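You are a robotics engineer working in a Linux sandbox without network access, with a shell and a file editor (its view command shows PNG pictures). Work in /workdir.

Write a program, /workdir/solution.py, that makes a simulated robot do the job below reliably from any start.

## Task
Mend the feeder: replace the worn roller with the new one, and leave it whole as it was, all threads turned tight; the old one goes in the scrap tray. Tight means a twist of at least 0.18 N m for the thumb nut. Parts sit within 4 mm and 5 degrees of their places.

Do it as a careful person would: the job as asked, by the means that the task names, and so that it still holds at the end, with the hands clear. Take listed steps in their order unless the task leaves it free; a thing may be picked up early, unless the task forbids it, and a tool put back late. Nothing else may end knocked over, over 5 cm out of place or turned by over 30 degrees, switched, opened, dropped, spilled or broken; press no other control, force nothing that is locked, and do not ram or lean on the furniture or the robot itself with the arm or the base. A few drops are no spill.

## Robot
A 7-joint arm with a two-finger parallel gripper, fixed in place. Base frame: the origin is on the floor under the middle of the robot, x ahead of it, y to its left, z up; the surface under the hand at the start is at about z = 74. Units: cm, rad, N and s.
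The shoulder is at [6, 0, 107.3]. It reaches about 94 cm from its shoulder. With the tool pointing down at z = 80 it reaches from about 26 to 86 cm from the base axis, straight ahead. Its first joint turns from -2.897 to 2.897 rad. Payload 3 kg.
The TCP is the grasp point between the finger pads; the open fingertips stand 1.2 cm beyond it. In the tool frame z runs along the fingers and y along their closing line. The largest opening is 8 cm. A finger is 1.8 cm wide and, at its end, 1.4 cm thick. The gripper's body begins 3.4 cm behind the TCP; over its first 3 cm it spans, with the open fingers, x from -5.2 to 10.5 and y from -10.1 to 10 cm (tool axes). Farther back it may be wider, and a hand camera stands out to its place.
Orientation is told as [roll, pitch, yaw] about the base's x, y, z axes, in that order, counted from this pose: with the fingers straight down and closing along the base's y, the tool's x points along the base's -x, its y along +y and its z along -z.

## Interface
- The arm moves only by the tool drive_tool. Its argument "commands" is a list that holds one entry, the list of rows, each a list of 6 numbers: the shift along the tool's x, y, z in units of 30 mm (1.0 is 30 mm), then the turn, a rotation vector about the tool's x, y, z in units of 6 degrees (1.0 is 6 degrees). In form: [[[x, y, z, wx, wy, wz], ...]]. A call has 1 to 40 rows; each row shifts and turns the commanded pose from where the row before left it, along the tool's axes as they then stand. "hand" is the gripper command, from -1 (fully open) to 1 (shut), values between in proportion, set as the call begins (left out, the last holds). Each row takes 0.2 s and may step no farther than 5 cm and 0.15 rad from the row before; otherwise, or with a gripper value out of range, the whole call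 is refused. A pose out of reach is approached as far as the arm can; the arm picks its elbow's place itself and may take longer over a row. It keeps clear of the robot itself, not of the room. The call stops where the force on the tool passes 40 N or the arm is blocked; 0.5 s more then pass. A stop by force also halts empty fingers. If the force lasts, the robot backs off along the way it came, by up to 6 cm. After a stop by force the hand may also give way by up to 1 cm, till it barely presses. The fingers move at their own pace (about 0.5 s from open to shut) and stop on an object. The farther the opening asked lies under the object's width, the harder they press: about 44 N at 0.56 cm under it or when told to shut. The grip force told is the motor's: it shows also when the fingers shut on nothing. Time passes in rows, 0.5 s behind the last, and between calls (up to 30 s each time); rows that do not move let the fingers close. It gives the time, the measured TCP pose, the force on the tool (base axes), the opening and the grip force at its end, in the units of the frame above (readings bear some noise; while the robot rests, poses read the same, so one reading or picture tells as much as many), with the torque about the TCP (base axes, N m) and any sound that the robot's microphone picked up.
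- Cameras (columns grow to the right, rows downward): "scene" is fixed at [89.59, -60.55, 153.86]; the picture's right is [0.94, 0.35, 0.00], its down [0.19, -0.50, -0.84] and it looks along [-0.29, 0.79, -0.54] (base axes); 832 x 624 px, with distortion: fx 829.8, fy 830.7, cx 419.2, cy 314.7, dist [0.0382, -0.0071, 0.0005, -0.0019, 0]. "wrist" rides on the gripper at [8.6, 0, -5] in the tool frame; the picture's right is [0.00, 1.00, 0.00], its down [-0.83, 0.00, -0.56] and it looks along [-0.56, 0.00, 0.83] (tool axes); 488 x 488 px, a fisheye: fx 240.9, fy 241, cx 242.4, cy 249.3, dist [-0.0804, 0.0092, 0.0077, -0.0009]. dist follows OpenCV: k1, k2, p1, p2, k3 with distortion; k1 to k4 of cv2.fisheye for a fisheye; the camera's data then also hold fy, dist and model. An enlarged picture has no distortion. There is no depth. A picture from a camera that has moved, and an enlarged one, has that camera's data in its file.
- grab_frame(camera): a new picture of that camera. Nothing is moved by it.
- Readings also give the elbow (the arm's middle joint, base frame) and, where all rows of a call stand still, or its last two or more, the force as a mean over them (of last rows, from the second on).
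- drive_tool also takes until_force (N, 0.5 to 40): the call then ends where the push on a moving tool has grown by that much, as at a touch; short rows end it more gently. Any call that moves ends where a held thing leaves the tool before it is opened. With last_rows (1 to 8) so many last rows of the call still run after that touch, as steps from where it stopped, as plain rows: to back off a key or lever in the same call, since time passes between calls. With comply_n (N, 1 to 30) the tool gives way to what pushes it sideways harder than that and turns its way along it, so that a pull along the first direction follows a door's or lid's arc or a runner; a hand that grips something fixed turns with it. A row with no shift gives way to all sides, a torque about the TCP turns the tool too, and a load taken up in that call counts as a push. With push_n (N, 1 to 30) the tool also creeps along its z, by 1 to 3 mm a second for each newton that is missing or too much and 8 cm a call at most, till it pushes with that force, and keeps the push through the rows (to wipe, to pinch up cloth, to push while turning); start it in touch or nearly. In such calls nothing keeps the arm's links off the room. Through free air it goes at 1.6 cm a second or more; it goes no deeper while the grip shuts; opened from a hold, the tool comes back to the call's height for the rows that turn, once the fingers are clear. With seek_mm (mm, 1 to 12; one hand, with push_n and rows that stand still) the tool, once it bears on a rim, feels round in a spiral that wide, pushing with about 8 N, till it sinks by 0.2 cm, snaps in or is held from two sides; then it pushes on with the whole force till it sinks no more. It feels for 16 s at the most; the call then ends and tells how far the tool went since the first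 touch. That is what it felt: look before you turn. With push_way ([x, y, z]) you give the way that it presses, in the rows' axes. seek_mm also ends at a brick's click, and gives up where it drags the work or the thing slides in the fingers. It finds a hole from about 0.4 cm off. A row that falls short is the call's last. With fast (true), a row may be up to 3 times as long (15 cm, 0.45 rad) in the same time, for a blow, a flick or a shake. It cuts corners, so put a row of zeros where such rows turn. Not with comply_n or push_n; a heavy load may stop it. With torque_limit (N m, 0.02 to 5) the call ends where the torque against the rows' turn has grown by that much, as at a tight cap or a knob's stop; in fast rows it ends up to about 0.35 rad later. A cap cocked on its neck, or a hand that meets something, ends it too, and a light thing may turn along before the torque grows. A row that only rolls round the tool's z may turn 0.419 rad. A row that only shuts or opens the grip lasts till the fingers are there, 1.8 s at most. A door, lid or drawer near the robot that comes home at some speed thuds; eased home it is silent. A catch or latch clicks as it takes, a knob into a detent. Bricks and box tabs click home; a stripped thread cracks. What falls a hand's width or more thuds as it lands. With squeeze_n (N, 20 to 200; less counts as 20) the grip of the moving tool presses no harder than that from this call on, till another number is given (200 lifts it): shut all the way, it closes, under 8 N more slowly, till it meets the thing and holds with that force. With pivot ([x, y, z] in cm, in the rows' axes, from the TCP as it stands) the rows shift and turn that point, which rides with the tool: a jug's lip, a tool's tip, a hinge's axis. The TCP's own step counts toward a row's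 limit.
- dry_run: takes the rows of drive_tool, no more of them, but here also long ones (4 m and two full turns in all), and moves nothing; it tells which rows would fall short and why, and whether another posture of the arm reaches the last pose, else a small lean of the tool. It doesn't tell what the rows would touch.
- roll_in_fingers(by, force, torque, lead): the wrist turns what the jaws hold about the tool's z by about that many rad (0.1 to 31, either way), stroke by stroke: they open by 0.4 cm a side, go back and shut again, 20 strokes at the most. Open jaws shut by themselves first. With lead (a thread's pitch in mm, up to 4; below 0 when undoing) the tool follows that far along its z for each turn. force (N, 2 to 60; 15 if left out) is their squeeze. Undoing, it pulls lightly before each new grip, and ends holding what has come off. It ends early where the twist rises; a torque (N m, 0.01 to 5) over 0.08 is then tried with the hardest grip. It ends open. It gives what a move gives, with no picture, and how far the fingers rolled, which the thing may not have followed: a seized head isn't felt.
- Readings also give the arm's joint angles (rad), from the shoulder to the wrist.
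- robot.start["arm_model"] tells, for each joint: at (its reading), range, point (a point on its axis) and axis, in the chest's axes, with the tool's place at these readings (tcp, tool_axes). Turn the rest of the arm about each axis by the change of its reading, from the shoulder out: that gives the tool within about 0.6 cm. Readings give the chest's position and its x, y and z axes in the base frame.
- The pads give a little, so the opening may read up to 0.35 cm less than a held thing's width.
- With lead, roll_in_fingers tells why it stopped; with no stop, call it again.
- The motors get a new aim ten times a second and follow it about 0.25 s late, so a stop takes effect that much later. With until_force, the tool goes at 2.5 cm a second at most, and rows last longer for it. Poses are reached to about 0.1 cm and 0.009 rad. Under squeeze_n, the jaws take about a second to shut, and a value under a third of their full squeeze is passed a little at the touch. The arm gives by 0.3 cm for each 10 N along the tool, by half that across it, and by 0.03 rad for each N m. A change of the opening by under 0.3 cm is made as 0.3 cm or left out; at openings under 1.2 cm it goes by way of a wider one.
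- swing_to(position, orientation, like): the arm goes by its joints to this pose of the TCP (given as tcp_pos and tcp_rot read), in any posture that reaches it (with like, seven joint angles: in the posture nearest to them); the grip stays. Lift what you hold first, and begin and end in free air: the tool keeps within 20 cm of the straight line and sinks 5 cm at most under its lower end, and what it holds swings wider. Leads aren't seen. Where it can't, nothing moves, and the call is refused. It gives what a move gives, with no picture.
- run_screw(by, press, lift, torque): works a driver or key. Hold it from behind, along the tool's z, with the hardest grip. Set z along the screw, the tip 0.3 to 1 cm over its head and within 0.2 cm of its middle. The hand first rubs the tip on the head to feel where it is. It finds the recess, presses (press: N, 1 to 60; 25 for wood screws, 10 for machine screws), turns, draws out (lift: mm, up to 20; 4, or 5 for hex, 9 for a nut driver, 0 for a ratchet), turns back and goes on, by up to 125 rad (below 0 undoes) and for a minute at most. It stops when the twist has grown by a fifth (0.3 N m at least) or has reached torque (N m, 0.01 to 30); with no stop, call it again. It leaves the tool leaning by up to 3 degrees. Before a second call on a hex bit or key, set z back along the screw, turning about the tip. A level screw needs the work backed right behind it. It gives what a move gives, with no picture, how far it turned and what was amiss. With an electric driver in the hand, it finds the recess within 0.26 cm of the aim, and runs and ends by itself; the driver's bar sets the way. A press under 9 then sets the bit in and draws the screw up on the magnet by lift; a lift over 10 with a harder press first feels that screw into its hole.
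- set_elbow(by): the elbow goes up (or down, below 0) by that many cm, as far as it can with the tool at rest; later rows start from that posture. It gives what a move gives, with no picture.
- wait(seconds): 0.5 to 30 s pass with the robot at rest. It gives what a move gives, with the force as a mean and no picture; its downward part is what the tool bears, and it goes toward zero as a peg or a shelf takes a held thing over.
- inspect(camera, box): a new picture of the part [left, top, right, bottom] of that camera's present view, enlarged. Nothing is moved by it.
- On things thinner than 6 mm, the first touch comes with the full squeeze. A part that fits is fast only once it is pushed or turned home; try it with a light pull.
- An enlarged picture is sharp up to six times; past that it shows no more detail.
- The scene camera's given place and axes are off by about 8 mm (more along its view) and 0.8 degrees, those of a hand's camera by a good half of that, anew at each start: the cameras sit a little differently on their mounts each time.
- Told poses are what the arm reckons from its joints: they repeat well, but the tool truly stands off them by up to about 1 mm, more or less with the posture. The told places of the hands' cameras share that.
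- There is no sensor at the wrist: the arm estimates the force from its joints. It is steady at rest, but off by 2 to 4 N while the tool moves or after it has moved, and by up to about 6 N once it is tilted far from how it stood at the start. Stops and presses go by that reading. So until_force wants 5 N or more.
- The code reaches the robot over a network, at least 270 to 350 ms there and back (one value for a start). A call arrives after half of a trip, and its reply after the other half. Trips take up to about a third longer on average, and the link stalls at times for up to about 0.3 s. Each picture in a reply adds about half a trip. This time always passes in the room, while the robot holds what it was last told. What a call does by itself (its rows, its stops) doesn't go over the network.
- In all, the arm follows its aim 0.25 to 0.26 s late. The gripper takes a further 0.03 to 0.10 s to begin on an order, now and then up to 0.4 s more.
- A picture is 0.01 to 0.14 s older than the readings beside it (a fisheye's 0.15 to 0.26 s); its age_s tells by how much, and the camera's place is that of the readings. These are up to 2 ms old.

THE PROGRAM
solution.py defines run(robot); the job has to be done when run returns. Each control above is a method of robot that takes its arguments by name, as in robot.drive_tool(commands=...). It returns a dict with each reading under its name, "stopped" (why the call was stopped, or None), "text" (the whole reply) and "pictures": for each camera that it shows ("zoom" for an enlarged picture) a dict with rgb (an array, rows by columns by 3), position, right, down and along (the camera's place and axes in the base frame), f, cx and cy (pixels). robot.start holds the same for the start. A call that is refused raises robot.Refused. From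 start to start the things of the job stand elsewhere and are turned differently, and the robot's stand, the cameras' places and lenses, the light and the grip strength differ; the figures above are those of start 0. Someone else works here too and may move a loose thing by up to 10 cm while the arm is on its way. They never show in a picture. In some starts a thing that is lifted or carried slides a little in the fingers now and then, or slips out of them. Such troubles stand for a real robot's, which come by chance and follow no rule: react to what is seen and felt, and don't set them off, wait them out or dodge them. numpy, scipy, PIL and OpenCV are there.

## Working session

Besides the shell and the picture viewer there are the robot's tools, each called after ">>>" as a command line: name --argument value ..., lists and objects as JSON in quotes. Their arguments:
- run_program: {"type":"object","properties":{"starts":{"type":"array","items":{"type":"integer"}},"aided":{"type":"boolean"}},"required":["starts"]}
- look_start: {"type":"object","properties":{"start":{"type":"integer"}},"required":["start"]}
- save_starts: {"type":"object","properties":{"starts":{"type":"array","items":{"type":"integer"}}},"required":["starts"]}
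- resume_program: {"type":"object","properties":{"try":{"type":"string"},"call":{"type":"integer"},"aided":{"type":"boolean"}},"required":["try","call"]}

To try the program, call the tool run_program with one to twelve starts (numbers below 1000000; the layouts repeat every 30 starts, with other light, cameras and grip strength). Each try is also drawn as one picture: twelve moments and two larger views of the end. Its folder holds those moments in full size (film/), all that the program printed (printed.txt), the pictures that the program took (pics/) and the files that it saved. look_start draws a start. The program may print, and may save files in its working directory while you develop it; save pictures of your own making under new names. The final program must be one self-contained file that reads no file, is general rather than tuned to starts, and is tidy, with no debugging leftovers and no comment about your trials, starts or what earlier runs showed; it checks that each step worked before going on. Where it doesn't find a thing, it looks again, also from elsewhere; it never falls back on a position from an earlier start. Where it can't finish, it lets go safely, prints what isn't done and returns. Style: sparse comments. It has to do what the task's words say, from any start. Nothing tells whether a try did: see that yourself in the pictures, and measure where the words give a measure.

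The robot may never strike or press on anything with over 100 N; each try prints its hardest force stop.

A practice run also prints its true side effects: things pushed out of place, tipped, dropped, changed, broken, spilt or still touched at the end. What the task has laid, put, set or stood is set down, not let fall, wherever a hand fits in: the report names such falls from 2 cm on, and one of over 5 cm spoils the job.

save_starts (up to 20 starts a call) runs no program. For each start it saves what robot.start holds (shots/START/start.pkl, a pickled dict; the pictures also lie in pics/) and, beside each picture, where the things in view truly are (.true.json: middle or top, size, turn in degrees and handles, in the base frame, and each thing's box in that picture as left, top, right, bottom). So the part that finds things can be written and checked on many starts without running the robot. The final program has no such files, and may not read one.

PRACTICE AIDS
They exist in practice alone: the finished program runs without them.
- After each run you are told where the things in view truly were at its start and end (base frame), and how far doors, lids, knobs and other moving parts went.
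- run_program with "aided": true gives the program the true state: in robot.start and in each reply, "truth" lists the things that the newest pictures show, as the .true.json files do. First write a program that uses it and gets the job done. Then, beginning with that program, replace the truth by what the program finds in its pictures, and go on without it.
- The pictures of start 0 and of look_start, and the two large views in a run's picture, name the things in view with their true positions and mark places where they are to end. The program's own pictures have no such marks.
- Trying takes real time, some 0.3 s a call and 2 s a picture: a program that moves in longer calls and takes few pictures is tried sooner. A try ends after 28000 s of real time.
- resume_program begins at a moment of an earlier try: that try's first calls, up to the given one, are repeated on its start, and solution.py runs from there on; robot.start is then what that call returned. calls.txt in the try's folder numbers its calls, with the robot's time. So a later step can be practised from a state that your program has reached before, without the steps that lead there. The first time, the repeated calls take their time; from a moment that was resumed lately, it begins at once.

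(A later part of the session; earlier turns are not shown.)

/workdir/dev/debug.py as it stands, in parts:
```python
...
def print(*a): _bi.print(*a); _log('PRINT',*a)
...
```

```bash
cd /workdir && sed -n 1440,1470p solution.py | cut -c1-140; grep -n "def roll" -A22 solution.py | cut -c1-140; grep -n "def ease" -A22 solution.py | cut -c1-140; grep -n "def reach_nut" -A25 solution.py | cut -c1-140;  grep -n "def nut_height" -A22 solution.py | cut -c1-140; grep -l "nut is caught" runs/*/printed.txt
```

```text
    def lift(self, name, grasp):
        self.held, self.grasp = name, grasp
        here = self.arm.pose
        ways_out = [out(here, height) for out in (raised, backed) for height in np.arange(1.0, 8.0, 0.5)]
        clear = next((T for T in ways_out if self.room(T) > 1.2 and self.passable([T])), raised(here, 6))
        if not self.ease(clear, 18, 0.5):
            self.arm.blocked.append(here)
            self.ease(here)
            self.let_go(grasp.opening)
            self.lose(name)
            raise Trouble(f"the {name} is caught")
        self.feel()

    def let_go(self, opening):
        self.arm.open(opening)
        self.held = None
        self.ease(backed(self.arm.pose, 5), 12, 0.5)

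    def bring(self, goals, height):
        """Carry the held thing to above the best of the goals; returns that goal, or None if the grasp suits none."""
        goals = stations(self.held, goals)
        for looks in range(4):
            _, tool, goal = best_release(self.arm, goals, self.grasp, self.things(self.held))
            if tool is None:
                return None
            if looks and gap(raised(tool, height), self.arm.pose) < 1.5:
                break
            self.approach(tool, raised(tool, height))
            self.feel()
        return goal

204:def roller_parts(colour):
205-    return [
206-        Part(rod(0, (-3.4, 3.4), 2.0), colour),
207-        Part(rod(0, (-5.8, 6.8), 0.5, sides=16), "steel", 0.5),
208-        Part(rod(0, (5.85, 6.6), 1.53), "brass", 0.5),
209-    ]
210-
211-
212-@lru_cache(None)
213-def hand_parts(width):
214-    """Palm and fingers in the tool frame."""
215-    parts = [Part(np.vstack([box((-2.0, 2.0), (-10.1, 10.1), (-3.6,)), box((-2.9, 2.9), (-10.1, 10.1), (-11,))]))]
216-    for s in (-1, 1):
217-        y = s * (width / 2 + np.array([0.0, 1.4, 1.0, 2.7]))
218-        parts.append(Part(box((-0.9, 0.9), y[:2], (-0.9, 1.1))))
219-        parts.append(Part(np.vstack([box((-1.0, 1.0), (y[2], y[1]), (-0.3,)), box((-1.1, 1.1), y[2:], (-2.1, -3.6))])))
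220-    return parts
221-
222-
223-WRIST_PARTS = [
224-    Part(box((-5.3, -2.9), (-2.2, 2.2), (-8.8, -4.7))),
225-    Part([(x, y, z) for x, z in ((9.3, -4.6), (11.3, -7.1), (9.0, -8.9), (7.1, -6.2)) for y in (-1.6, 1.6)]),
226-    Part(box((2.9, 9.0), (-1.5, 1.5), (-10, -7))),
--
917:    def roll(self, turns):
918-        """Turn the nut between the fingers, on or (below zero) off; tells whether it stalled."""
919-        lead, torque = (10 * PITCH, 0.3) if turns > 0 else (-10 * PITCH, 1.0)
920-        self.note(self.robot.roll_in_fingers(by=float(2 * np.pi * turns), lead=lead, force=40, torque=torque))
921-        self.aim = self.pose
922-        return bool(self.stopped)
923-
924-
925-# ---------------------------------------------------------------- grasps
926-
927-Grasp = namedtuple("Grasp", "cost tool size opening")
928-RELEASE = 0.7
929-
930-
931-def hold(at, yaw=0, pitch=0, rise=0.0):
932-    """The tool in a thing's frame; a positive pitch raises the camera."""
933-    return pose(at, UP * rad(yaw)) @ pose(turn=(np.pi, 0, 0)) @ backed(pose(turn=(0, rad(pitch), 0)), rise)
934-
935-
936-def with_openings(size, holds):
937-    openings = {min(size + room, 8.0): extra for extra, room in ((0.8, 0.7), (0.4, 1.2), (0, 2.4))}
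938-    return [Grasp(cost + extra, tool, size, opening) for cost, tool in holds for opening, extra in openings.items()]
939-
898:    def ease(self, tool, force=8.0, step=0.4):
899-        """Move gently until something is touched; tells whether the pose was reached."""
900-        for _ in range(4):
901-            before = self.pose
902-            if self.go(tool, step, until_force=force):
903-                return True
904-            if gap(before, self.pose) < 0.25 or self.width < 0.5:
905-                break
906-        return False
907-
908-    def rest(self, **options):
909-        self.note(self.robot.drive_tool(commands=[[[0.0] * 6] * 4], **options))
910-
911-    def open(self, width):
912-        self.rest(hand=float(np.clip(1 - width / 4, -1, 1)))
913-
914-    def shut(self):
915-        self.rest(hand=1.0, squeeze_n=200)
916-
917-    def roll(self, turns):
918-        """Turn the nut between the fingers, on or (below zero) off; tells whether it stalled."""
919-        lead, torque = (10 * PITCH, 0.3) if turns > 0 else (-10 * PITCH, 1.0)
920-        self.note(self.robot.roll_in_fingers(by=float(2 * np.pi * turns), lead=lead, force=40, torque=torque))
--
1362:    def ease(self, tool, force=8.0, step=0.4):
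1363-        reached = self.arm.ease(tool, force, step)
1364-        self.check_grip()
1365-        return reached
1366-
1367-    # ---- holding
1368-
1369-    def check_grip(self):
1370-        name = self.held
1371-        if name:
1372-            self.places[name] = self.arm.pose @ inv(self.grasp.tool)
1373-            if abs(self.arm.width - self.grasp.size) > 0.45:
1374-                self.lose(name)
1375-                self.let_go(self.grasp.size + RELEASE)
1376-                raise Trouble(f"the {name} slipped out of the fingers")
1377-
1378-    def feel(self):
1379-        """Measure how the held thing sits in the fingers now."""
1380-        name, tool, view = self.held, self.arm.pose, self.look()
1381-
1382-        def settle(x, z, pitch):
1383-            guess = tool @ pose((x, 0, z), (0, pitch, 0)) @ inv(self.grasp.tool)
1384-            return fit([view], MODELS[name], guess, IN_HAND, (12, 8, 5, 3, 2, 2), self.things(name), tool)
1541:    def reach_nut(self):
1542-        self.arm.open(NUT_OPENING)
1543-        self.travel(self.lookout(*OVER_NUT))
1544-        tool = self.nut_grasp(self.nut_height())
1545-        self.move(raised(tool, 2.7), 0.12)
1546-        if not self.ease(tool):
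1547-            self.let_go(NUT_OPENING)
1548-            raise Trouble("the fingers do not get round the nut")
1549-
1550-    def unscrew(self):
1551-        self.reach_nut()
1552-        for _ in range(10):
1553-            height = self.nut_height()
1554-            self.move(self.nut_grasp(height), 0.15)
1555-            if height > THREAD - 0.15:
1556-                self.arm.shut()
1557-                if self.arm.ease(raised(self.arm.pose, 0.8), 10, 0.2):
1558-                    return self.lift("nut", GRASPS["nut"][0])
1559-                self.arm.open(NUT_OPENING)
1560-                self.move(self.nut_grasp(height), 0.15)
1561-            self.arm.roll(-np.clip((THREAD - height) / PITCH, 0.5, 2))
1562-            if self.arm.width < NUT_OPENING - 1:
1563-                return self.lift("nut", GRASPS["nut"][0])
1564-        self.let_go(NUT_OPENING)
1565-        raise Trouble("the nut does not come off")
1566-
1531:    def nut_height(self):
1532-        view, seat = self.look(), self.seat("nut")
1533-        self.places["nut"] = max((fit([view], MODELS["nut"], raised(seat, height), ON_STUD, others=self.things("nut"))
1534-                                  for height in np.arange(0, 1, 0.25)), key=lambda result: result[1])[0]
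1535-        self.check("nut", [view], 0.0)
1536-        if "nut" in self.lost or not self.in_seat("nut"):
1537-            self.let_go(NUT_OPENING)
1538-            raise Trouble("the nut is not on the stud")
1539-        return float(np.clip(self.places["nut"][2, 3] - seat[2, 3], 0, THREAD))
1540-
1541-    def reach_nut(self):
1542-        self.arm.open(NUT_OPENING)
1543-        self.travel(self.lookout(*OVER_NUT))
1544-        tool = self.nut_grasp(self.nut_height())
1545-        self.move(raised(tool, 2.7), 0.12)
1546-        if not self.ease(tool):
1547-            self.let_go(NUT_OPENING)
1548-            raise Trouble("the fingers do not get round the nut")
1549-
1550-    def unscrew(self):
1551-        self.reach_nut()
1552-        for _ in range(10):
1553-            height = self.nut_height()
runs/083_start640/printed.txt
```

```bash
cd /workdir && cat > solution.py <<'EOF'
def run(robot):
    print(robot.start.get("stopped"))
    print(robot.start.get("text"))
EOF
```

```text
(no output)
```

>>> resume_program --try "083_start640" --call 43

```text
start 640: the program ran to its end; ended at 100 s after 0 calls; force stops 1, the hardest at 40 N; side effects: wf nut is still touched; picture: runs/088_start640/film.png
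truly, at the start (base frame, cm): new roller middle [88.0, 24.8, 76.0], turned -85.0 degrees; pressure bar middle [71.5, -5.0, 82.5], turned -90.0 degrees; thumb nut middle [71.5, -13.8, 83.2], turned -90.0 degrees; worn roller middle [71.5, -5.5, 78.5], turned -90.0 degrees; scrap tray top [76.0, -31.7, 74.4], turned -78.0 degrees
truly, at the end (base frame, cm): new roller middle [88.0, 24.8, 76.0], turned -85.0 degrees; pressure bar middle [71.5, -5.0, 82.5], turned -90.0 degrees; thumb nut middle [71.5, -13.8, 83.2], turned -90.0 degrees; worn roller middle [71.5, -5.5, 78.5], turned -90.0 degrees; scrap tray top [76.0, -31.7, 74.4], turned -78.0 degrees; scrap tray middle [76.0, -31.7, 75.7], turned -78.0 degrees; leaflet middle [97.3, -5.8, 87.3], turned -88.0 degrees; roller cradle middle [62.9, 11.4, 75.8], turned -100.0 degrees
the force on the tool passed its limit at 40 N (the readings are from after the stop); the commanded pose is now the measured one
time_s: 99.6
tcp_pos: [71.54, -13.76, 83.72]
tcp_rot: [0.0, 0.0, 0.785]
contact_force: [0.2, -2.0, 1.1]
moment: [0.2, 0.08, 0.02]
gripper_width: 3.08
grasp_force: 33.6
joint angles: [-0.202, 0.667, -0.005, 1.728, 0.003, 0.745, -0.993]
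elbow: [31.51, -5.31, 126.99]
chest position: [0.01, -0.0, 107.31]
chest axes: [[1.0, 0.0, 0.0], [0.0, 1.0, 0.0], [0.0, 0.0, 1.0]]
stops so far: 1, the hardest at 40 N
stopped: the force on the tool passed its limit at 40 N (the readings are from after the stop); the commanded pose is now the measured one
fingers rolled: 0.0
strokes: 0
```

```bash
cd /workdir && cp dev/final_v8.py solution.py && cmp solution.py dev/final_v8.py && cmp solution.py runs/083_start640/solution.py && echo restored
```

```text
restored
```

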